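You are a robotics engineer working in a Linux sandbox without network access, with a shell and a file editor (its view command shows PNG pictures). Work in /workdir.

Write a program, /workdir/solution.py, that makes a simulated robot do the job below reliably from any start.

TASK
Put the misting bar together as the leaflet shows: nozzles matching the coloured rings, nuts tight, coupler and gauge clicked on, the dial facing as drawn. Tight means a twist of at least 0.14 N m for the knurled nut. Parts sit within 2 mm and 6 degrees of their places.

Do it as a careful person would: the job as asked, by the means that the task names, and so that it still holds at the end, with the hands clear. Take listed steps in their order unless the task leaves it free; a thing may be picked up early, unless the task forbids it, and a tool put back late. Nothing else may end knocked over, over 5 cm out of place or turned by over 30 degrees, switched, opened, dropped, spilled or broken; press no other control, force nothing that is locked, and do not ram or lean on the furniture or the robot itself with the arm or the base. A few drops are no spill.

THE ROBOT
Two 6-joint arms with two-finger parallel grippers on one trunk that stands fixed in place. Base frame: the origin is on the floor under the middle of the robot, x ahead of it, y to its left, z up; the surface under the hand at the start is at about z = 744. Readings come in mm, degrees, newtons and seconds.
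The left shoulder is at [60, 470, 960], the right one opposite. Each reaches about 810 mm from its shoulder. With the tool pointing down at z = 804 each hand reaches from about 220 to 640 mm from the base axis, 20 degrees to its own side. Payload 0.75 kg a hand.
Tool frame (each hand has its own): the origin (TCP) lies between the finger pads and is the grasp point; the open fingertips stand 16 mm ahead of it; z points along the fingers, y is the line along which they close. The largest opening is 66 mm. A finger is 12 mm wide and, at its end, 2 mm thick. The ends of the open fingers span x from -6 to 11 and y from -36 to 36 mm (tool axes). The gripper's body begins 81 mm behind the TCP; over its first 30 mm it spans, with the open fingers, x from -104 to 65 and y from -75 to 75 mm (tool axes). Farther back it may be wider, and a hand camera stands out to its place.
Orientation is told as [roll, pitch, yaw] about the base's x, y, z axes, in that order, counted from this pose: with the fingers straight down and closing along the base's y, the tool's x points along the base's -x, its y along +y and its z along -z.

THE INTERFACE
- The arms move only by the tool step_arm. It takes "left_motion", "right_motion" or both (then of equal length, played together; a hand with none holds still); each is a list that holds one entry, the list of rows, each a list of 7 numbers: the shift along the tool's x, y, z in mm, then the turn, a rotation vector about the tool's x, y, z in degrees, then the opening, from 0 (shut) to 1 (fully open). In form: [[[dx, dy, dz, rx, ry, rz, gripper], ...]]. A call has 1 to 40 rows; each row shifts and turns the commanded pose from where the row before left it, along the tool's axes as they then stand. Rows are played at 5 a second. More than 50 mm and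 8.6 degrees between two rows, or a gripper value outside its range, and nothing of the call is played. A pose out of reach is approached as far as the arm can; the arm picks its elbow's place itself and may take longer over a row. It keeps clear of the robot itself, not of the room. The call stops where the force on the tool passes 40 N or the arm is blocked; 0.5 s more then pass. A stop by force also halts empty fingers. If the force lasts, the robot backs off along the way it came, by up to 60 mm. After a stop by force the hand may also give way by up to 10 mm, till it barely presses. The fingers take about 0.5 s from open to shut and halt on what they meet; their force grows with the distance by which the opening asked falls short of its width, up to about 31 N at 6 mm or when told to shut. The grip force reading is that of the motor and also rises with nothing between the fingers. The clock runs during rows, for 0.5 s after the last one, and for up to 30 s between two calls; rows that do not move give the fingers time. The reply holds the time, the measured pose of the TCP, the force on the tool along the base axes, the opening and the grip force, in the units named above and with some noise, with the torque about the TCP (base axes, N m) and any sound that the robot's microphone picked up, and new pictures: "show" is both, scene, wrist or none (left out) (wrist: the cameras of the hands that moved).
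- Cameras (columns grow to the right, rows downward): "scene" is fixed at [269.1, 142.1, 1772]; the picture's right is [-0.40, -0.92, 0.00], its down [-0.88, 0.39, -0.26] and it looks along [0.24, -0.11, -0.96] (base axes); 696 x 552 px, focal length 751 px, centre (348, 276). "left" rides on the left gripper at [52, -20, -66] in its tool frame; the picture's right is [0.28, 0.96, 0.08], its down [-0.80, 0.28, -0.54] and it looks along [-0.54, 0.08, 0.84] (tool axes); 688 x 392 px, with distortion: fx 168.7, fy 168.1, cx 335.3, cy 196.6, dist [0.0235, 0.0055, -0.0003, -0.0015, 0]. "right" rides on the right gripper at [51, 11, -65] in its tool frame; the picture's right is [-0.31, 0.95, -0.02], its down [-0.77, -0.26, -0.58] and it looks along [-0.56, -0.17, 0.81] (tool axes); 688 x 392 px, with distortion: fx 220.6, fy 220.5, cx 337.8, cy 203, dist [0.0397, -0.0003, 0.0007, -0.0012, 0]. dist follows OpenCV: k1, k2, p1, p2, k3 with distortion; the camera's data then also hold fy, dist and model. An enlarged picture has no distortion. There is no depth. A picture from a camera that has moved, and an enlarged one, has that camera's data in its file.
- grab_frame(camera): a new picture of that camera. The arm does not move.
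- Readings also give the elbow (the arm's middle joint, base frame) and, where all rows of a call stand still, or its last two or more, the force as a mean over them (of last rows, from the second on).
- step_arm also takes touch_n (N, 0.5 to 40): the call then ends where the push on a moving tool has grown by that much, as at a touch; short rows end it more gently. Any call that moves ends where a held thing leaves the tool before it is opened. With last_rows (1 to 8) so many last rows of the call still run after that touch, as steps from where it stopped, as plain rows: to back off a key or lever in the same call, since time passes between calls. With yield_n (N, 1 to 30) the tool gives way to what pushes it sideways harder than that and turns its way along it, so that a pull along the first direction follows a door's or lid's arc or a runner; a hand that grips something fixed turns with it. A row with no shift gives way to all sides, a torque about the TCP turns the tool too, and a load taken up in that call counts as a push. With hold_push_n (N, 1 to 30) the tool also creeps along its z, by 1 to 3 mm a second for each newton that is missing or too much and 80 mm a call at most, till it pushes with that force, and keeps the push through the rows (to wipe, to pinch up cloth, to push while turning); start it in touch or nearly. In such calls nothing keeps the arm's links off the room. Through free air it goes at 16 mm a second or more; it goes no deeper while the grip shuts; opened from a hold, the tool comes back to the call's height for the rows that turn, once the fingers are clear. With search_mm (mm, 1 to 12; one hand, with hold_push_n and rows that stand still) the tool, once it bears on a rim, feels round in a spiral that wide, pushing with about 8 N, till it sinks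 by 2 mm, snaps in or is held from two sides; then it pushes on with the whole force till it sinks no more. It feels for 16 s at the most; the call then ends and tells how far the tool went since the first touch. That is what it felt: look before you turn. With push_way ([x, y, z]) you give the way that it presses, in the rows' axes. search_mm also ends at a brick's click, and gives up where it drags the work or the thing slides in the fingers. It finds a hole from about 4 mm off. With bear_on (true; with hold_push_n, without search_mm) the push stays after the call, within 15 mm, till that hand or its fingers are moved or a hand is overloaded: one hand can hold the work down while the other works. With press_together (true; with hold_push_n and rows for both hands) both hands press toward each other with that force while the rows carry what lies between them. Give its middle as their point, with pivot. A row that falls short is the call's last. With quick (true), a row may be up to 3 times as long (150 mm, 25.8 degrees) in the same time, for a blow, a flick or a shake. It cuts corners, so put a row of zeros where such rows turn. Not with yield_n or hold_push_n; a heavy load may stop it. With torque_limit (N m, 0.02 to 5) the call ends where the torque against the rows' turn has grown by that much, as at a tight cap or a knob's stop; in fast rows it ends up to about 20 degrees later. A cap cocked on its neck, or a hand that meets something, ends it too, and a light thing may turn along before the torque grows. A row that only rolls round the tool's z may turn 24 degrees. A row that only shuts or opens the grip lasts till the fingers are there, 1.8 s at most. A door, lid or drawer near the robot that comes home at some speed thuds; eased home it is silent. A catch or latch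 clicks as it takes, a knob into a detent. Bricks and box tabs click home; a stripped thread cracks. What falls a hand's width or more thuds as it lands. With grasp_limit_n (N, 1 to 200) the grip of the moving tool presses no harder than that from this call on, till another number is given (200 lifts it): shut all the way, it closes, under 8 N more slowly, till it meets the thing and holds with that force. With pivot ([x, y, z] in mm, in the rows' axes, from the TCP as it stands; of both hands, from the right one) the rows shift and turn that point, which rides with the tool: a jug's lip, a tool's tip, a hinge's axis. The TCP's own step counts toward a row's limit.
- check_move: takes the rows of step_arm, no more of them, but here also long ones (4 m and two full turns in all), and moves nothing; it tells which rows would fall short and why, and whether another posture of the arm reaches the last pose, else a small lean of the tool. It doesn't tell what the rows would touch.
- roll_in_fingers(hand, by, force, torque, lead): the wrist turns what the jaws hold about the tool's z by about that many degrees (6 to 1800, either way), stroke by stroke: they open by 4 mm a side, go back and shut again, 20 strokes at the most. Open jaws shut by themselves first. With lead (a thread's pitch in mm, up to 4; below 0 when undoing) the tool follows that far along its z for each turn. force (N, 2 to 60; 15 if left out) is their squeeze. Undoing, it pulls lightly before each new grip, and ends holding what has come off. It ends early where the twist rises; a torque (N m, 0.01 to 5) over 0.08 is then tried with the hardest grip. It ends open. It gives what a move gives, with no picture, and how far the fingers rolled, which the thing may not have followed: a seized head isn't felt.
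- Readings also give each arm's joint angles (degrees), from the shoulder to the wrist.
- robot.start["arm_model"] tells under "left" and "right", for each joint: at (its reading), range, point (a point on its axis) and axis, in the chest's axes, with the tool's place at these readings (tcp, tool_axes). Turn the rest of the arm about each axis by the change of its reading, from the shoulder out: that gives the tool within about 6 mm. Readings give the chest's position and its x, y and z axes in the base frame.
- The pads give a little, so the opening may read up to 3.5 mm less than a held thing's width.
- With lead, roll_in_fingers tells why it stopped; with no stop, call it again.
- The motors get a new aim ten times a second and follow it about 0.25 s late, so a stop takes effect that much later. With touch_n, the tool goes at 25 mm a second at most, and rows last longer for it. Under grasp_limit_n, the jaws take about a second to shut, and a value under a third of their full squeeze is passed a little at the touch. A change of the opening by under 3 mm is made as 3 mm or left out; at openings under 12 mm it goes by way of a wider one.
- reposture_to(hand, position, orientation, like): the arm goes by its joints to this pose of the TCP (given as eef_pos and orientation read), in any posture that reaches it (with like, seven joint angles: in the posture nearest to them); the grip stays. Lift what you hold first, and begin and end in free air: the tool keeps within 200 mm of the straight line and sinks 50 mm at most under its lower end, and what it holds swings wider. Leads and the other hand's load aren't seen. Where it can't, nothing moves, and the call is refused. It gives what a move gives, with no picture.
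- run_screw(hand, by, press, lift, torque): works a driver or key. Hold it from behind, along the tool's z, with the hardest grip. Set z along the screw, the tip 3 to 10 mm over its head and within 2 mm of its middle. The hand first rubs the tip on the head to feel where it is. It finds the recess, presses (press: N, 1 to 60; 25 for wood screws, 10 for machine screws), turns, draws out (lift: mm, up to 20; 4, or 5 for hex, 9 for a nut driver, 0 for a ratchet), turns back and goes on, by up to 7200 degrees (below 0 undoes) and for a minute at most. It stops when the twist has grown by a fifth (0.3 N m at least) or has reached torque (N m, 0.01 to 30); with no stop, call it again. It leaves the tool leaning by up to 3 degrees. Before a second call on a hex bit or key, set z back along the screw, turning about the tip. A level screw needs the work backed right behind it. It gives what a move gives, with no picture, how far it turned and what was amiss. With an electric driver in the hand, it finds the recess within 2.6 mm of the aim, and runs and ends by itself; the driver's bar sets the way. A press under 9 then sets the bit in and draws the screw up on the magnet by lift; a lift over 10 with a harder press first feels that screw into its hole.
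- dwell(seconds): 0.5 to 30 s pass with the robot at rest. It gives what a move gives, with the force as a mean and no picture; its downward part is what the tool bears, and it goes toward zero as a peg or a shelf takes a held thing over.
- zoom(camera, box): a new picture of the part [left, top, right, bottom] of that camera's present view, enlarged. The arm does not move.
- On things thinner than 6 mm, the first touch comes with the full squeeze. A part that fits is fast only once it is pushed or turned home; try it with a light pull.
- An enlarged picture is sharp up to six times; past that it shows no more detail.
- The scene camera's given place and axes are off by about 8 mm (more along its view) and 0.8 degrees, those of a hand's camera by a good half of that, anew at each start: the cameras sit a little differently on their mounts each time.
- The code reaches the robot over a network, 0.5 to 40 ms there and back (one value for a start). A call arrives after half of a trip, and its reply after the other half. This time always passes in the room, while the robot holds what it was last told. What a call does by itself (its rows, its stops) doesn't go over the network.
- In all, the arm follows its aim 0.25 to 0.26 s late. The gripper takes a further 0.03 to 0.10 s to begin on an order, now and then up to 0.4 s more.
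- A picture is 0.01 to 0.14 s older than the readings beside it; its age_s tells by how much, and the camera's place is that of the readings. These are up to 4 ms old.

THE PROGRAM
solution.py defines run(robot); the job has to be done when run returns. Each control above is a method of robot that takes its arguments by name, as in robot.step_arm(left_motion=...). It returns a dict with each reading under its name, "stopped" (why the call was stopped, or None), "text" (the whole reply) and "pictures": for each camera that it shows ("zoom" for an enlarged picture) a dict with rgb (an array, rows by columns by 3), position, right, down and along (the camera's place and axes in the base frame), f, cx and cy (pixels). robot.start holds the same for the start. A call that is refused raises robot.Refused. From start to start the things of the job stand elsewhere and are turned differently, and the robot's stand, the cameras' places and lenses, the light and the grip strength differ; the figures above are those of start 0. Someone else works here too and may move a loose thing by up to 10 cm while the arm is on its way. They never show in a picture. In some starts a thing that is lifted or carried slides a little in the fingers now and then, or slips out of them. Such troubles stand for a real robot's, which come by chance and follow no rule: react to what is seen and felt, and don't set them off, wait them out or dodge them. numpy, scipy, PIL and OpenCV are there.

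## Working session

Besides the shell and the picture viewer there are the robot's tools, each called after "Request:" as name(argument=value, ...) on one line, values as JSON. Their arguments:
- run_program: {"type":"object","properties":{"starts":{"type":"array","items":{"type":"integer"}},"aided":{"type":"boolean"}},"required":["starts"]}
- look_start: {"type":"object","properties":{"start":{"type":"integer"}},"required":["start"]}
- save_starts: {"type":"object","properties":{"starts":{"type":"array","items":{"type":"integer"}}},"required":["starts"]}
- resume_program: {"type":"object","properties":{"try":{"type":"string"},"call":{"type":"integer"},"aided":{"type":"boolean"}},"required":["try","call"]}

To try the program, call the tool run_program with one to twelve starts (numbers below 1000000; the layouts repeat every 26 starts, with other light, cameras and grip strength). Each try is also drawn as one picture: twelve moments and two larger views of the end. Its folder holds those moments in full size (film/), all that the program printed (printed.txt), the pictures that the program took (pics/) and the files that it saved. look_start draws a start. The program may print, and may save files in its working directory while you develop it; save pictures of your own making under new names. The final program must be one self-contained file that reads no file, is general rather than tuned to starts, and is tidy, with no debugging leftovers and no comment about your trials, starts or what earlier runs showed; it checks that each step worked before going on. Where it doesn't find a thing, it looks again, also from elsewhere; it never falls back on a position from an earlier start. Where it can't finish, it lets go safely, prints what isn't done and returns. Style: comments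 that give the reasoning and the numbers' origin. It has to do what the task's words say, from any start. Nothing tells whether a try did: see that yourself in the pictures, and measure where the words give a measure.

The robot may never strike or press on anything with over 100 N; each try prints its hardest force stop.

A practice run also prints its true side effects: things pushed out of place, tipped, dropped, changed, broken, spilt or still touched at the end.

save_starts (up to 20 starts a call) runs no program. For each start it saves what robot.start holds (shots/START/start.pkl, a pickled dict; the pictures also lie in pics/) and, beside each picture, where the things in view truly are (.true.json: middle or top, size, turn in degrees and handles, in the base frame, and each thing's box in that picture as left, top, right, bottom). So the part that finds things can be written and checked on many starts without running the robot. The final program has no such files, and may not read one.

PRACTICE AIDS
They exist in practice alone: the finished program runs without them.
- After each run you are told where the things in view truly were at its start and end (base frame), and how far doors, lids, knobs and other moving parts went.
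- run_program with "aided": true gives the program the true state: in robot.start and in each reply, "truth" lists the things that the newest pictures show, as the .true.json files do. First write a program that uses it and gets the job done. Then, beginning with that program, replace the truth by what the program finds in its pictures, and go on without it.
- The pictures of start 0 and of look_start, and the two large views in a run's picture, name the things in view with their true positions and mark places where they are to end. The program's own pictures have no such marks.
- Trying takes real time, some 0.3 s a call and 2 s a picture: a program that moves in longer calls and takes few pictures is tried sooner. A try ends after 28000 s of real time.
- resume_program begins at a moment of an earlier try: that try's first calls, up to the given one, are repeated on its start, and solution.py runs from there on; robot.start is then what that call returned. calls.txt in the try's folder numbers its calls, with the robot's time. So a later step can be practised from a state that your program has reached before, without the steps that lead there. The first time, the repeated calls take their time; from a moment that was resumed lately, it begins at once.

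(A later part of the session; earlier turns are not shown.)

Request:
run_program(starts=[2114,2115,2116,2117,2118,2119,2120,2121,2122,2123,2129,2155])

```text
start 2114: the program ran to its end; ended at 2047 s after 986 calls; force stops 0; side effects: none; picture: runs/104_start2114/film.png
truly, at the start (base frame, mm): misting bar middle [533.0, -6.0, 768.0], turned -96.0 degrees; strainer middle [335.0, 72.0, 754.0], turned -111.0 degrees; red nozzle middle [651.0, -71.0, 745.0], turned -112.0 degrees; strainer middle [398.0, 320.0, 754.0], turned -85.0 degrees; yellow nozzle middle [621.0, -271.0, 745.0], turned -84.0 degrees; strainer middle [658.0, 135.0, 754.0], turned 91.0 degrees; green nozzle middle [441.0, -213.0, 745.0], turned -5.0 degrees; strainer middle [601.0, 254.0, 754.0], turned 90.0 degrees; green nozzle middle [382.0, -146.0, 745.0], turned -73.0 degrees; strainer middle [314.0, -158.0, 754.0], turned -139.0 degrees; yellow nozzle middle [347.0, -323.0, 745.0], turned -61.0 degrees; knurled nut middle [629.0, 14.0, 746.0], turned 125.0 degrees; knurled nut middle [450.0, 206.0, 746.0], turned 159.0 degrees; knurled nut middle [514.0, -319.0, 746.0], turned 21.0 degrees; knurled nut middle [541.0, -270.0, 746.0], turned 162.0 degrees; knurled nut middle [616.0, -353.0, 746.0], turned -130.0 degrees
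truly, at the end (base frame, mm): misting bar middle [479.0, 17.0, 768.0], turned -98.0 degrees; red nozzle middle [494.0, 136.0, 818.0], turned -134.0 degrees; yellow nozzle middle [486.0, 77.0, 818.0], turned -88.0 degrees; green nozzle middle [470.0, -42.0, 818.0], turned -127.0 degrees; green nozzle middle [478.0, 17.0, 818.0], turned -11.0 degrees; yellow nozzle middle [462.0, -101.0, 818.0], turned -138.0 degrees; knurled nut middle [486.0, 77.0, 804.0], turned 87.0 degrees; knurled nut middle [494.0, 136.0, 804.0], turned 104.0 degrees; knurled nut middle [463.0, -102.0, 804.0], turned 67.0 degrees; knurled nut middle [479.0, 17.0, 804.0], turned -174.0 degrees; knurled nut middle [471.0, -42.0, 804.0], turned -80.0 degrees; hose coupler middle [503.0, 203.0, 805.0], turned 71.0 degrees; pressure gauge middle [454.0, -169.0, 816.0], turned -99.0 degrees
The misting bar is assembled.

start 2115: the program ran to its end; ended at 2329 s after 1179 calls; force stops 0; side effects: none; picture: runs/104_start2115/film.png
truly, at the start (base frame, mm): misting bar middle [528.0, 48.0, 779.0], turned -94.0 degrees; strainer middle [353.0, 204.0, 765.0], turned -1.0 degrees; red nozzle middle [391.0, -1.0, 756.0], turned 145.0 degrees; strainer middle [378.0, 45.0, 765.0], turned -38.0 degrees; yellow nozzle middle [307.0, 31.0, 756.0], turned 8.0 degrees; strainer middle [609.0, 120.0, 765.0], turned 140.0 degrees; green nozzle middle [630.0, -140.0, 756.0], turned 99.0 degrees; strainer middle [622.0, 51.0, 765.0], turned 95.0 degrees; green nozzle middle [433.0, -17.0, 756.0], turned -19.0 degrees; strainer middle [452.0, 126.0, 765.0], turned -84.0 degrees; yellow nozzle middle [335.0, 157.0, 756.0], turned 152.0 degrees; knurled nut middle [404.0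, -196.0, 758.0], turned -93.0 degrees; knurled nut middle [389.0, -293.0, 758.0], turned -2.0 degrees; knurled nut middle [488.0, -297.0, 758.0], turned 4.0 degrees; knurled nut middle [353.0, -132.0, 758.0], turned -72.0 degrees; knurled nut middle [256.0, -197.0, 758.0], turned 149.0 degrees
truly, at the end (base frame, mm): misting bar middle [494.0, 95.0, 779.0], turned -99.0 degrees; red nozzle middle [512.0, 213.0, 829.0], turned 177.0 degrees; yellow nozzle middle [476.0, -24.0, 829.0], turned 28.0 degrees; green nozzle middle [485.0, 35.0, 829.0], turned 97.0 degrees; green nozzle middle [493.0, 94.0, 829.0], turned 0.0 degrees; yellow nozzle middle [503.0, 153.0, 829.0], turned 97.0 degrees; knurled nut middle [494.0, 95.0, 816.0], turned -132.0 degrees; knurled nut middle [485.0, 35.0, 816.0], turned -10.0 degrees; knurled nut middle [475.0, -24.0, 816.0], turned 39.0 degrees; knurled nut middle [503.0, 154.0, 816.0], turned -94.0 degrees; knurled nut middle [512.0, 213.0, 816.0], turned 162.0 degrees; hose coupler middle [523.0, 280.0, 816.0], turned 91.0 degrees; pressure gauge middle [465.0, -91.0, 827.0], turned -99.0 degrees; strainer holder middle [409.0, 207.0, 757.0], turned -94.0 degrees
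The misting bar is assembled.

start 2116: the program ran to its end; ended at 1931 s after 886 calls; force stops 0; side effects: none; picture: runs/104_start2116/film.png
truly, at the start (base frame, mm): misting bar middle [502.0, 208.0, 763.0], turned -97.0 degrees; strainer middle [573.0, 98.0, 749.0], turned 158.0 degrees; red nozzle middle [411.0, -71.0, 740.0], turned 128.0 degrees; strainer middle [619.0, 327.0, 749.0], turned 74.0 degrees; yellow nozzle middle [450.0, -170.0, 740.0], turned 69.0 degrees; strainer middle [331.0, 328.0, 749.0], turned 169.0 degrees; green nozzle middle [394.0, 93.0, 740.0], turned 121.0 degrees; strainer middle [499.0, 518.0, 749.0], turned 32.0 degrees; green nozzle middle [382.0, 60.0, 740.0], turned 146.0 degrees; strainer middle [305.0, 258.0, 749.0], turned 143.0 degrees; yellow nozzle middle [337.0, 124.0, 740.0], turned -100.0 degrees; knurled nut middle [380.0, -177.0, 742.0], turned 16.0 degrees; knurled nut middle [596.0, 62.0, 742.0], turned -87.0 degrees; knurled nut middle [278.0, 18.0, 742.0], turned 29.0 degrees; knurled nut middle [596.0, 268.0, 742.0], turned -73.0 degrees; knurled nut middle [582.0, 407.0, 742.0], turned -84.0 degrees
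truly, at the end (base frame, mm): misting bar middle [480.0, 216.0, 763.0], turned -95.0 degrees; red nozzle middle [491.0, 335.0, 813.0], turned 104.0 degrees; yellow nozzle middle [469.0, 97.0, 813.0], turned 125.0 degrees; green nozzle middle [474.0, 157.0, 813.0], turned 35.0 degrees; green nozzle middle [479.0, 217.0, 813.0], turned -2.0 degrees; yellow nozzle middle [485.0, 276.0, 813.0], turned 159.0 degrees; knurled nut middle [469.0, 97.0, 800.0], turned 148.0 degrees; knurled nut middle [485.0, 276.0, 800.0], turned -110.0 degrees; knurled nut middle [491.0, 336.0, 800.0], turned -63.0 degrees; knurled nut middle [480.0, 216.0, 800.0], turned -161.0 degrees; knurled nut middle [475.0, 157.0, 800.0], turned -169.0 degrees; hose coupler middle [497.0, 404.0, 800.0], turned 72.0 degrees; pressure gauge middle [463.0, 29.0, 811.0], turned -96.0 degrees; strainer holder middle [418.0, 410.0, 741.0], turned -95.0 degrees; clementine middle [381.0, -713.0, 761.0], turned -102.0 degrees; clementine middle [448.0, -717.0, 761.0], turned -140.0 degrees
The misting bar is assembled.

start 2117: the program ran to its end; ended at 2073 s after 1029 calls; force stops 1, the hardest at 43 N; side effects: none; picture: runs/104_start2117/film.png
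truly, at the start (base frame, mm): misting bar middle [514.0, -76.0, 779.0], turned -102.0 degrees; strainer middle [354.0, -57.0, 766.0], turned 24.0 degrees; red nozzle middle [567.0, -302.0, 757.0], turned -141.0 degrees; strainer middle [412.0, 229.0, 766.0], turned 36.0 degrees; yellow nozzle middle [297.0, 68.0, 757.0], turned -52.0 degrees; strainer middle [589.0, 180.0, 766.0], turned 89.0 degrees; green nozzle middle [563.0, -474.0, 757.0], turned 28.0 degrees; strainer middle [651.0, 171.0, 766.0], turned 57.0 degrees; green nozzle middle [330.0, -311.0, 757.0], turned 101.0 degrees; strainer middle [323.0, 105.0, 766.0], turned -120.0 degrees; yellow nozzle middle [641.0, -345.0, 757.0], turned 180.0 degrees; knurled nut middle [393.0, -184.0, 758.0], turned 138.0 degrees; knurled nut middle [474.0, 173.0, 758.0], turned 124.0 degrees; knurled nut middle [406.0, -250.0, 758.0], turned -125.0 degrees; knurled nut middle [411.0, -548.0, 758.0], turned 171.0 degrees; knurled nut middle [451.0, -387.0, 758.0], turned 104.0 degrees
truly, at the end (base frame, mm): misting bar middle [512.0, -81.0, 779.0], turned -105.0 degrees; red nozzle middle [543.0, 35.0, 830.0], turned 155.0 degrees; yellow nozzle middle [480.0, -196.0, 830.0], turned 146.0 degrees; green nozzle middle [496.0, -138.0, 830.0], turned -79.0 degrees; green nozzle middle [511.0, -80.0, 830.0], turned -166.0 degrees; yellow nozzle middle [527.0, -23.0, 830.0], turned -138.0 degrees; knurled nut middle [496.0, -139.0, 816.0], turned 42.0 degrees; knurled nut middle [544.0, 35.0, 816.0], turned 68.0 degrees; knurled nut middle [480.0, -197.0, 816.0], turned 129.0 degrees; knurled nut middle [528.0, -23.0, 816.0], turned 176.0 degrees; knurled nut middle [512.0, -81.0, 816.0], turned 121.0 degrees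; hose coupler middle [562.0, 100.0, 816.0], turned 162.0 degrees; pressure gauge middle [462.0, -262.0, 828.0], turned -105.0 degrees
The misting bar is assembled.

start 2118: the program ran to its end; ended at 2136 s after 1058 calls; force stops 0; side effects: none; picture: runs/104_start2118/film.png
truly, at the start (base frame, mm): misting bar middle [544.0, 101.0, 767.0], turned -83.0 degrees; strainer middle [467.0, 43.0, 754.0], turned 28.0 degrees; red nozzle middle [401.0, 21.0, 745.0], turned 4.0 degrees; strainer middle [537.0, 340.0, 754.0], turned -93.0 degrees; yellow nozzle middle [367.0, 170.0, 745.0], turned -85.0 degrees; strainer middle [531.0, 442.0, 754.0], turned 111.0 degrees; green nozzle middle [592.0, -217.0, 745.0], turned 140.0 degrees; strainer middle [451.0, -15.0, 754.0], turned 159.0 degrees; green nozzle middle [531.0, -200.0, 745.0], turned -164.0 degrees; strainer middle [369.0, 124.0, 754.0], turned 149.0 degrees; yellow nozzle middle [483.0, -301.0, 745.0], turned 89.0 degrees; knurled nut middle [335.0, -343.0, 746.0], turned -72.0 degrees; knurled nut middle [356.0, -11.0, 746.0], turned -120.0 degrees; knurled nut middle [681.0, -203.0, 746.0], turned 72.0 degrees; knurled nut middle [703.0, -144.0, 746.0], turned 94.0 degrees; knurled nut middle [306.0, -193.0, 746.0], turned -9.0 degrees
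truly, at the end (base frame, mm): misting bar middle [526.0, 99.0, 767.0], turned -90.0 degrees; red nozzle middle [525.0, 218.0, 818.0], turned 16.0 degrees; yellow nozzle middle [525.0, 158.0, 818.0], turned 20.0 degrees; green nozzle middle [526.0, 98.0, 818.0], turned 112.0 degrees; green nozzle middle [526.0, 38.0, 818.0], turned -142.0 degrees; yellow nozzle middle [527.0, -21.0, 818.0], turned 71.0 degrees; knurled nut middle [526.0, 159.0, 804.0], turned -3.0 degrees; knurled nut middle [525.0, 219.0, 804.0], turned -121.0 degrees; knurled nut middle [527.0, -21.0, 804.0], turned 93.0 degrees; knurled nut middle [527.0, 39.0, 804.0], turned 71.0 degrees; knurled nut middle [526.0, 99.0, 804.0], turned -8.0 degrees; hose coupler middle [525.0, 287.0, 804.0], turned 90.0 degrees; pressure gauge middle [527.0, -89.0, 816.0], turned -90.0 degrees; strainer holder middle [432.0, 219.0, 745.0], turned -89.0 degrees
The misting bar is assembled.

start 2119: the program ran to its end; ended at 2257 s after 1116 calls; force stops 0; side effects: none; picture: runs/104_start2119/film.png
truly, at the start (base frame, mm): misting bar middle [526.0, -26.0, 781.0], turned -100.0 degrees; strainer middle [626.0, 264.0, 767.0], turned -86.0 degrees; red nozzle middle [286.0, -380.0, 758.0], turned 55.0 degrees; strainer middle [315.0, -62.0, 767.0], turned 23.0 degrees; yellow nozzle middle [295.0, 76.0, 758.0], turned -55.0 degrees; strainer middle [298.0, -6.0, 767.0], turned 44.0 degrees; green nozzle middle [408.0, 324.0, 758.0], turned 76.0 degrees; strainer middle [360.0, -34.0, 767.0], turned -32.0 degrees; green nozzle middle [382.0, -90.0, 758.0], turned 103.0 degrees; strainer middle [383.0, -159.0, 767.0], turned 21.0 degrees; yellow nozzle middle [324.0,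 127.0, 758.0], turned -124.0 degrees; knurled nut middle [371.0, 13.0, 759.0], turned 67.0 degrees; knurled nut middle [443.0, 273.0, 759.0], turned -96.0 degrees; knurled nut middle [528.0, -404.0, 759.0], turned 95.0 degrees; knurled nut middle [471.0, -434.0, 759.0], turned 121.0 degrees; knurled nut middle [510.0, -294.0, 759.0], turned 47.0 degrees
truly, at the end (base frame, mm): misting bar middle [526.0, -30.0, 781.0], turned -105.0 degrees; red nozzle middle [557.0, 86.0, 831.0], turned -168.0 degrees; yellow nozzle middle [494.0, -145.0, 831.0], turned -162.0 degrees; green nozzle middle [525.0, -29.0, 831.0], turned -23.0 degrees; green nozzle middle [509.0, -87.0, 831.0], turned 125.0 degrees; yellow nozzle middle [541.0, 28.0, 831.0], turned -180.0 degrees; knurled nut middle [557.0, 86.0, 817.0], turned 132.0 degrees; knurled nut middle [541.0, 28.0, 817.0], turned 141.0 degrees; knurled nut middle [510.0, -87.0, 817.0], turned 176.0 degrees; knurled nut middle [494.0, -145.0, 817.0], turned 30.0 degrees; knurled nut middle [526.0, -30.0, 817.0], turned 38.0 degrees; hose coupler middle [575.0, 152.0, 818.0], turned 76.0 degrees; pressure gauge middle [476.0, -211.0, 829.0], turned -106.0 degrees
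The misting bar is assembled.

start 2120: the program ran to its end; ended at 1922 s after 913 calls; force stops 0; side effects: none; picture: runs/104_start2120/film.png
truly, at the start (base frame, mm): misting bar middle [479.0, -33.0, 777.0], turned -72.0 degrees; strainer middle [317.0, -149.0, 764.0], turned 35.0 degrees; red nozzle middle [315.0, -45.0, 755.0], turned -10.0 degrees; strainer middle [524.0, 342.0, 764.0], turned 19.0 degrees; yellow nozzle middle [589.0, 131.0, 755.0], turned 120.0 degrees; strainer middle [269.0, 132.0, 764.0], turned 71.0 degrees; green nozzle middle [321.0, -3.0, 755.0], turned 85.0 degrees; strainer middle [246.0, 312.0, 764.0], turned -134.0 degrees; green nozzle middle [362.0, -20.0, 755.0], turned -135.0 degrees; strainer middle [242.0, 216.0, 764.0], turned 39.0 degrees; yellow nozzle middle [431.0, -303.0, 755.0], turned 73.0 degrees; knurled nut middle [312.0, -264.0, 756.0], turned -10.0 degrees; knurled nut middle [375.0, -234.0, 756.0], turned 142.0 degrees; knurled nut middle [483.0, -363.0, 756.0], turned -126.0 degrees; knurled nut middle [378.0, -120.0, 756.0], turned -124.0 degrees; knurled nut middle [610.0, -114.0, 756.0], turned 112.0 degrees
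truly, at the end (base frame, mm): misting bar middle [474.0, -36.0, 777.0], turned -74.0 degrees; red nozzle middle [441.0, 79.0, 828.0], turned -47.0 degrees; yellow nozzle middle [457.0, 21.0, 828.0], turned 77.0 degrees; green nozzle middle [490.0, -94.0, 828.0], turned 68.0 degrees; green nozzle middle [473.0, -36.0, 828.0], turned -91.0 degrees; yellow nozzle middle [506.0, -152.0, 828.0], turned 69.0 degrees; knurled nut middle [506.0, -152.0, 814.0], turned -105.0 degrees; knurled nut middle [490.0, -94.0, 814.0], turned -130.0 degrees; knurled nut middle [474.0, -36.0, 814.0], turned -68.0 degrees; knurled nut middle [458.0, 21.0, 814.0], turned -44.0 degrees; knurled nut middle [441.0, 79.0, 814.0], turned 129.0 degrees; hose coupler middle [423.0, 145.0, 814.0], turned 60.0 degrees; pressure gauge middle [524.0, -218.0, 826.0], turned -74.0 degrees
The misting bar is assembled.

start 2121: the program ran to its end; ended at 2220 s after 1119 calls; force stops 0; side effects: none; picture: runs/104_start2121/film.png
truly, at the start (base frame, mm): misting bar middle [585.0, 147.0, 774.0], turned 94.0 degrees; strainer middle [557.0, 388.0, 760.0], turned -86.0 degrees; red nozzle middle [365.0, 428.0, 751.0], turned -33.0 degrees; strainer middle [362.0, 338.0, 760.0], turned 74.0 degrees; yellow nozzle middle [408.0, -232.0, 751.0], turned 31.0 degrees; strainer middle [422.0, 111.0, 760.0], turned 78.0 degrees; green nozzle middle [327.0, 185.0, 751.0], turned -125.0 degrees; strainer middle [490.0, 280.0, 760.0], turned -98.0 degrees; green nozzle middle [478.0, 88.0, 751.0], turned 23.0 degrees; strainer middle [418.0, 31.0, 760.0], turned 156.0 degrees; yellow nozzle middle [437.0, -89.0, 751.0], turned 48.0 degrees; knurled nut middle [361.0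, 22.0, 753.0], turned 55.0 degrees; knurled nut middle [581.0, -156.0, 753.0], turned 178.0 degrees; knurled nut middle [453.0, -152.0, 753.0], turned -176.0 degrees; knurled nut middle [381.0, 124.0, 753.0], turned 24.0 degrees; knurled nut middle [294.0, 48.0, 753.0], turned 138.0 degrees
truly, at the end (base frame, mm): misting bar middle [533.0, 175.0, 774.0], turned 92.0 degrees; red nozzle middle [535.0, 55.0, 824.0], turned -149.0 degrees; yellow nozzle middle [529.0, 295.0, 824.0], turned 143.0 degrees; green nozzle middle [532.0, 175.0, 824.0], turned -161.0 degrees; green nozzle middle [531.0, 235.0, 824.0], turned -2.0 degrees; yellow nozzle middle [534.0, 115.0, 824.0], turned 44.0 degrees; knurled nut middle [531.0, 235.0, 811.0], turned 115.0 degrees; knurled nut middle [536.0, 55.0, 811.0], turned 143.0 degrees; knurled nut middle [534.0, 115.0, 811.0], turned -175.0 degrees; knurled nut middle [529.0, 295.0, 811.0], turned 26.0 degrees; knurled nut middle [533.0, 175.0, 811.0], turned 87.0 degrees; hose coupler middle [538.0, -13.0, 811.0], turned -168.0 degrees; pressure gauge middle [527.0, 363.0, 822.0], turned 92.0 degrees; strainer holder middle [439.0, 272.0, 752.0], turned -92.0 degrees
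The misting bar is assembled.

start 2122: the program ran to its end; ended at 2402 s after 1174 calls; force stops 0; side effects: none; picture: runs/104_start2122/film.png
truly, at the start (base frame, mm): misting bar middle [521.0, 53.0, 780.0], turned -89.0 degrees; strainer middle [602.0, 152.0, 767.0], turned -99.0 degrees; red nozzle middle [437.0, -167.0, 758.0], turned 133.0 degrees; strainer middle [485.0, 329.0, 767.0], turned 2.0 degrees; yellow nozzle middle [481.0, -288.0, 758.0], turned -59.0 degrees; strainer middle [402.0, -24.0, 767.0], turned 64.0 degrees; green nozzle middle [366.0, -6.0, 758.0], turned 5.0 degrees; strainer middle [338.0, -118.0, 767.0], turned -75.0 degrees; green nozzle middle [609.0, -158.0, 758.0], turned -139.0 degrees; strainer middle [661.0, -37.0, 767.0], turned 6.0 degrees; yellow nozzle middle [311.0, 4.0, 758.0], turned 129.0 degrees; knurled nut middle [371.0, -250.0, 759.0], turned 98.0 degrees; knurled nut middle [306.0, -328.0, 759.0], turned -93.0 degrees; knurled nut middle [431.0, 194.0, 759.0], turned 75.0 degrees; knurled nut middle [595.0, -350.0, 759.0], turned 98.0 degrees; knurled nut middle [374.0, -80.0, 759.0], turned -95.0 degrees
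truly, at the end (base frame, mm): misting bar middle [528.0, 54.0, 780.0], turned -94.0 degrees; red nozzle middle [537.0, 173.0, 831.0], turned -27.0 degrees; yellow nozzle middle [519.0, -66.0, 831.0], turned -18.0 degrees; green nozzle middle [528.0, 53.0, 831.0], turned -40.0 degrees; green nozzle middle [523.0, -6.0, 831.0], turned -153.0 degrees; yellow nozzle middle [533.0, 113.0, 831.0], turned 89.0 degrees; knurled nut middle [528.0, 54.0, 817.0], turned 61.0 degrees; knurled nut middle [519.0, -66.0, 817.0], turned 166.0 degrees; knurled nut middle [538.0, 173.0, 817.0], turned -13.0 degrees; knurled nut middle [524.0, -6.0, 817.0], turned 108.0 degrees; knurled nut middle [533.0, 114.0, 817.0], turned -129.0 degrees; hose coupler middle [543.0, 241.0, 817.0], turned 106.0 degrees; pressure gauge middle [514.0, -134.0, 829.0], turned -94.0 degrees; strainer holder middle [378.0, 167.0, 758.0], turned -88.0 degrees
The misting bar is assembled.

start 2123: the program ran to its end; ended at 1991 s after 994 calls; force stops 0; side effects: none; picture: runs/104_start2123/film.png
truly, at the start (base frame, mm): misting bar middle [518.0, 97.0, 778.0], turned -92.0 degrees; strainer middle [326.0, 223.0, 764.0], turned -50.0 degrees; red nozzle middle [281.0, -226.0, 755.0], turned 20.0 degrees; strainer middle [389.0, 101.0, 764.0], turned 142.0 degrees; yellow nozzle middle [400.0, 11.0, 755.0], turned 8.0 degrees; strainer middle [291.0, 7.0, 764.0], turned -20.0 degrees; green nozzle middle [551.0, -236.0, 755.0], turned 54.0 degrees; strainer middle [262.0, 345.0, 764.0], turned -125.0 degrees; green nozzle middle [310.0, -50.0, 755.0], turned 40.0 degrees; strainer middle [591.0, 132.0, 764.0], turned -11.0 degrees; yellow nozzle middle [285.0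, 175.0, 755.0], turned -51.0 degrees; knurled nut middle [575.0, -118.0, 757.0], turned -76.0 degrees; knurled nut middle [432.0, -80.0, 757.0], turned -113.0 degrees; knurled nut middle [598.0, 284.0, 757.0], turned -58.0 degrees; knurled nut middle [456.0, -328.0, 757.0], turned 122.0 degrees; knurled nut middle [463.0, -214.0, 757.0], turned -10.0 degrees
truly, at the end (base frame, mm): misting bar middle [523.0, 94.0, 778.0], turned -95.0 degrees; red nozzle middle [533.0, 213.0, 828.0], turned 15.0 degrees; yellow nozzle middle [514.0, -25.0, 828.0], turned 46.0 degrees; green nozzle middle [518.0, 34.0, 828.0], turned 40.0 degrees; green nozzle middle [523.0, 94.0, 828.0], turned 107.0 degrees; yellow nozzle middle [528.0, 153.0, 828.0], turned -150.0 degrees; knurled nut middle [523.0, 94.0, 815.0], turned -101.0 degrees; knurled nut middle [528.0, 154.0, 815.0], turned -152.0 degrees; knurled nut middle [533.0, 213.0, 815.0], turned -154.0 degrees; knurled nut middle [519.0, 34.0, 815.0], turned 106.0 degrees; knurled nut middle [514.0, -26.0, 815.0], turned -22.0 degrees; hose coupler middle [539.0, 281.0, 815.0], turned 64.0 degrees; pressure gauge middle [508.0, -94.0, 826.0], turned -95.0 degrees; strainer holder middle [377.0, 233.0, 756.0], turned -88.0 degrees
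The misting bar is assembled.

start 2129: the program ran to its end; ended at 2266 s after 1093 calls; force stops 0; side effects: none; picture: runs/104_start2129/film.png
truly, at the start (base frame, mm): misting bar middle [547.0, 345.0, 766.0], turned -89.0 degrees; strainer middle [703.0, 559.0, 753.0], turned 37.0 degrees; red nozzle middle [412.0, 80.0, 744.0], turned -24.0 degrees; strainer middle [377.0, 634.0, 753.0], turned -131.0 degrees; yellow nozzle middle [305.0, 157.0, 744.0], turned -53.0 degrees; strainer middle [464.0, 456.0, 753.0], turned -159.0 degrees; green nozzle middle [398.0, 360.0, 744.0], turned -26.0 degrees; strainer middle [628.0, 275.0, 753.0], turned 180.0 degrees; green nozzle middle [297.0, 580.0, 744.0], turned -50.0 degrees; strainer middle [452.0, 278.0, 753.0], turned -10.0 degrees; yellow nozzle middle [400.0, 149.0, 744.0], turned 72.0 degrees; knurled nut middle [304.0, 379.0, 745.0], turned 107.0 degrees; knurled nut middle [425.0, 28.0, 745.0], turned 178.0 degrees; knurled nut middle [701.0, 19.0, 745.0], turned -171.0 degrees; knurled nut middle [347.0, 239.0, 745.0], turned 115.0 degrees; knurled nut middle [536.0, 40.0, 745.0], turned -22.0 degrees
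truly, at the end (base frame, mm): misting bar middle [490.0, 253.0, 766.0], turned -82.0 degrees; red nozzle middle [472.0, 371.0, 817.0], turned -166.0 degrees; yellow nozzle middle [481.0, 313.0, 817.0], turned -141.0 degrees; green nozzle middle [498.0, 194.0, 817.0], turned -105.0 degrees; green nozzle middle [490.0, 253.0, 817.0], turned 56.0 degrees; yellow nozzle middle [507.0, 135.0, 817.0], turned 75.0 degrees; knurled nut middle [472.0, 372.0, 803.0], turned 52.0 degrees; knurled nut middle [490.0, 253.0, 803.0], turned 18.0 degrees; knurled nut middle [508.0, 134.0, 803.0], turned 123.0 degrees; knurled nut middle [481.0, 312.0, 803.0], turned 34.0 degrees; knurled nut middle [499.0, 194.0, 803.0], turned 124.0 degrees; hose coupler middle [462.0, 439.0, 803.0], turned 118.0 degrees; pressure gauge middle [518.0, 67.0, 815.0], turned -82.0 degrees; strainer holder middle [420.0, 528.0, 744.0], turned -106.0 degrees; clementine middle [494.0, -595.0, 764.0], turned -96.0 degrees; clementine middle [562.0, -593.0, 764.0], turned -134.0 degrees
The misting bar is assembled.

start 2155: the program ran to its end; ended at 2027 s after 982 calls; force stops 1, the hardest at 40 N; side effects: none; picture: runs/104_start2155/film.png
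truly, at the start (base frame, mm): misting bar middle [547.0, 345.0, 781.0], turned -89.0 degrees; strainer middle [703.0, 559.0, 767.0], turned 37.0 degrees; red nozzle middle [412.0, 80.0, 758.0], turned -24.0 degrees; strainer middle [377.0, 634.0, 767.0], turned -131.0 degrees; yellow nozzle middle [305.0, 157.0, 758.0], turned -53.0 degrees; strainer middle [464.0, 456.0, 767.0], turned -159.0 degrees; green nozzle middle [398.0, 360.0, 758.0], turned -26.0 degrees; strainer middle [628.0, 275.0, 767.0], turned 180.0 degrees; green nozzle middle [297.0, 580.0, 758.0], turned -50.0 degrees; strainer middle [452.0, 278.0, 767.0], turned -10.0 degrees; yellow nozzle middle [400.0, 149.0, 758.0], turned 72.0 degrees; knurled nut middle [304.0, 379.0, 760.0], turned 107.0 degrees; knurled nut middle [425.0, 28.0, 760.0], turned 178.0 degrees; knurled nut middle [701.0, 19.0, 760.0], turned -171.0 degrees; knurled nut middle [347.0, 239.0, 760.0], turned 115.0 degrees; knurled nut middle [536.0, 40.0, 760.0], turned -22.0 degrees
truly, at the end (base frame, mm): misting bar middle [484.0, 247.0, 781.0], turned -80.0 degrees; red nozzle middle [462.0, 365.0, 831.0], turned -110.0 degrees; yellow nozzle middle [473.0, 306.0, 831.0], turned -129.0 degrees; green nozzle middle [495.0, 188.0, 831.0], turned -129.0 degrees; green nozzle middle [484.0, 247.0, 831.0], turned -147.0 degrees; yellow nozzle middle [506.0, 129.0, 831.0], turned 13.0 degrees; knurled nut middle [495.0, 188.0, 818.0], turned 54.0 degrees; knurled nut middle [462.0, 365.0, 818.0], turned 23.0 degrees; knurled nut middle [506.0, 129.0, 818.0], turned 90.0 degrees; knurled nut middle [473.0, 306.0, 818.0], turned 36.0 degrees; knurled nut middle [484.0, 247.0, 818.0], turned -53.0 degrees; hose coupler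 middle [450.0, 432.0, 818.0], turned 124.0 degrees; pressure gauge middle [518.0, 62.0, 829.0], turned -80.0 degrees; strainer holder middle [423.0, 527.0, 759.0], turned -106.0 degrees; clementine middle [494.0, -595.0, 779.0], turned -96.0 degrees; clementine middle [496.0, -663.0, 779.0], turned 48.0 degrees
The misting bar is assembled.
```

```bash
cd /workdir && cmp solution.py keep/final_103.py && echo SAME && python3 -m py_compile solution.py && wc -l solution.py && grep -nE "open\(|pickle|imwrite|\.save\(|truth" solution.py | head; ls runs | tail -14
```

```text
SAME
2177 solution.py
101_start75
102_start75
104_start2114
104_start2115
104_start2116
104_start2117
104_start2118
104_start2119
104_start2120
104_start2121
104_start2122
104_start2123
104_start2129
104_start2155
```

View /workdir/runs/104_start2155/film.png

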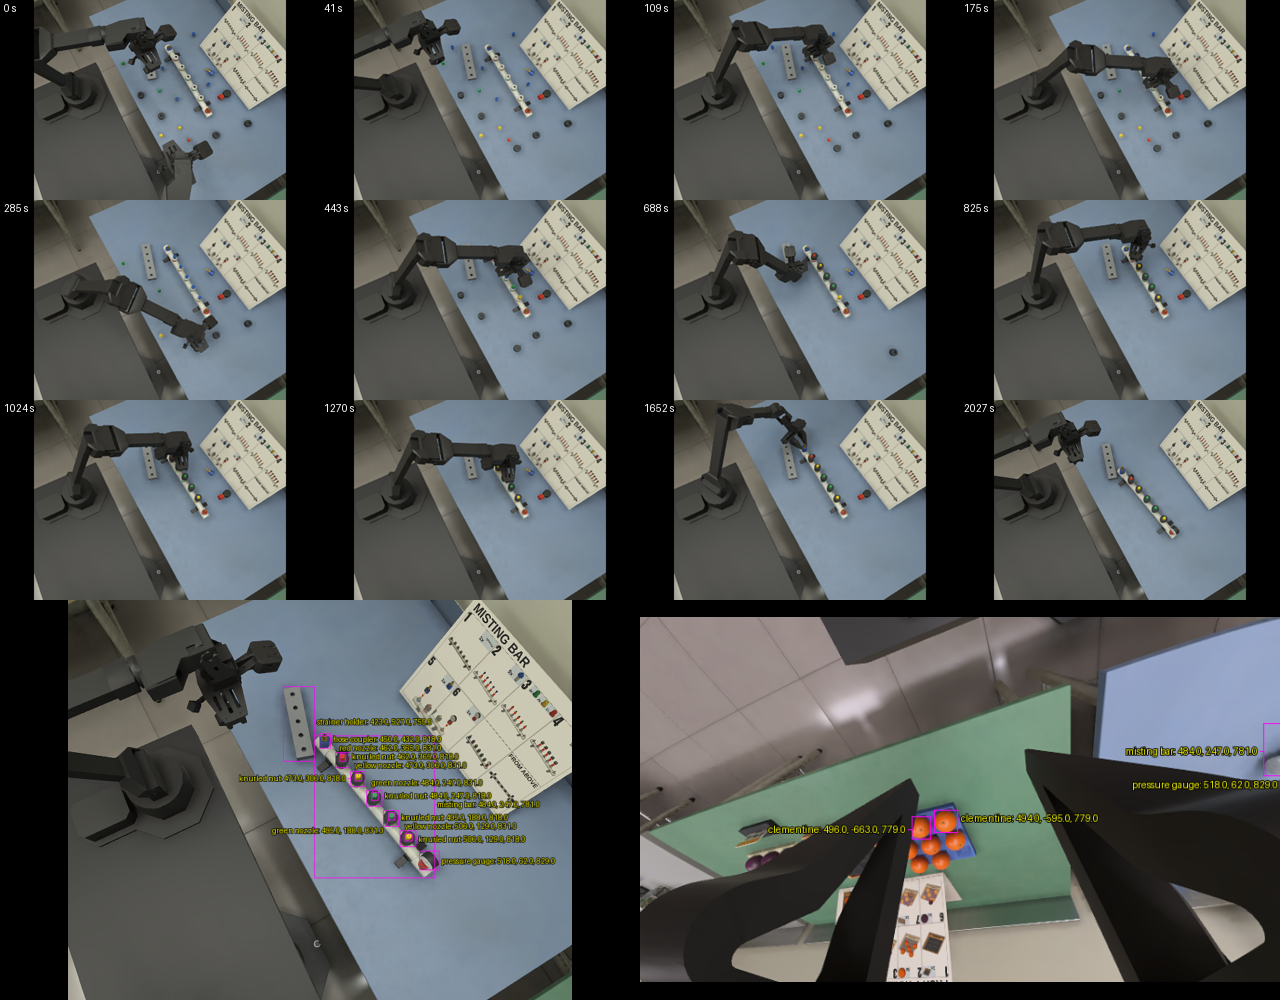

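```bash
cd /workdir && cmp solution.py keep/final_103.py && echo SAME; ls runs/104_start2155; for d in runs/104_start*; do echo "== $d"; tail -n 5 $d/printed.txt; done; echo; head -n 5 runs/104_start2117/calls.txt; for s in 2117 2155; do echo "-- $s"; grep -inE "stop|force|left the|thud" runs/104_start$s/calls.txt | head -n 12; done
```

```text
SAME
calls.txt
film
film.png
pics
printed.txt
solution.py
== runs/104_start2114
The misting bar is assembled.
== runs/104_start2115
The misting bar is assembled.
== runs/104_start2116
The misting bar is assembled.
== runs/104_start2117
The misting bar is assembled.
== runs/104_start2118
The misting bar is assembled.
== runs/104_start2119
The misting bar is assembled.
== runs/104_start2120
The misting bar is assembled.
== runs/104_start2121
The misting bar is assembled.
== runs/104_start2122
The misting bar is assembled.
== runs/104_start2123
The misting bar is assembled.
== runs/104_start2129
The misting bar is assembled.
== runs/104_start2155
The misting bar is assembled.

1 0.0 s grab_frame
2 2.5 s reposture_to
3 3.2 s reposture_to
4 9.8 s step_arm
5 14.4 s step_arm
-- 2117
-- 2155
```

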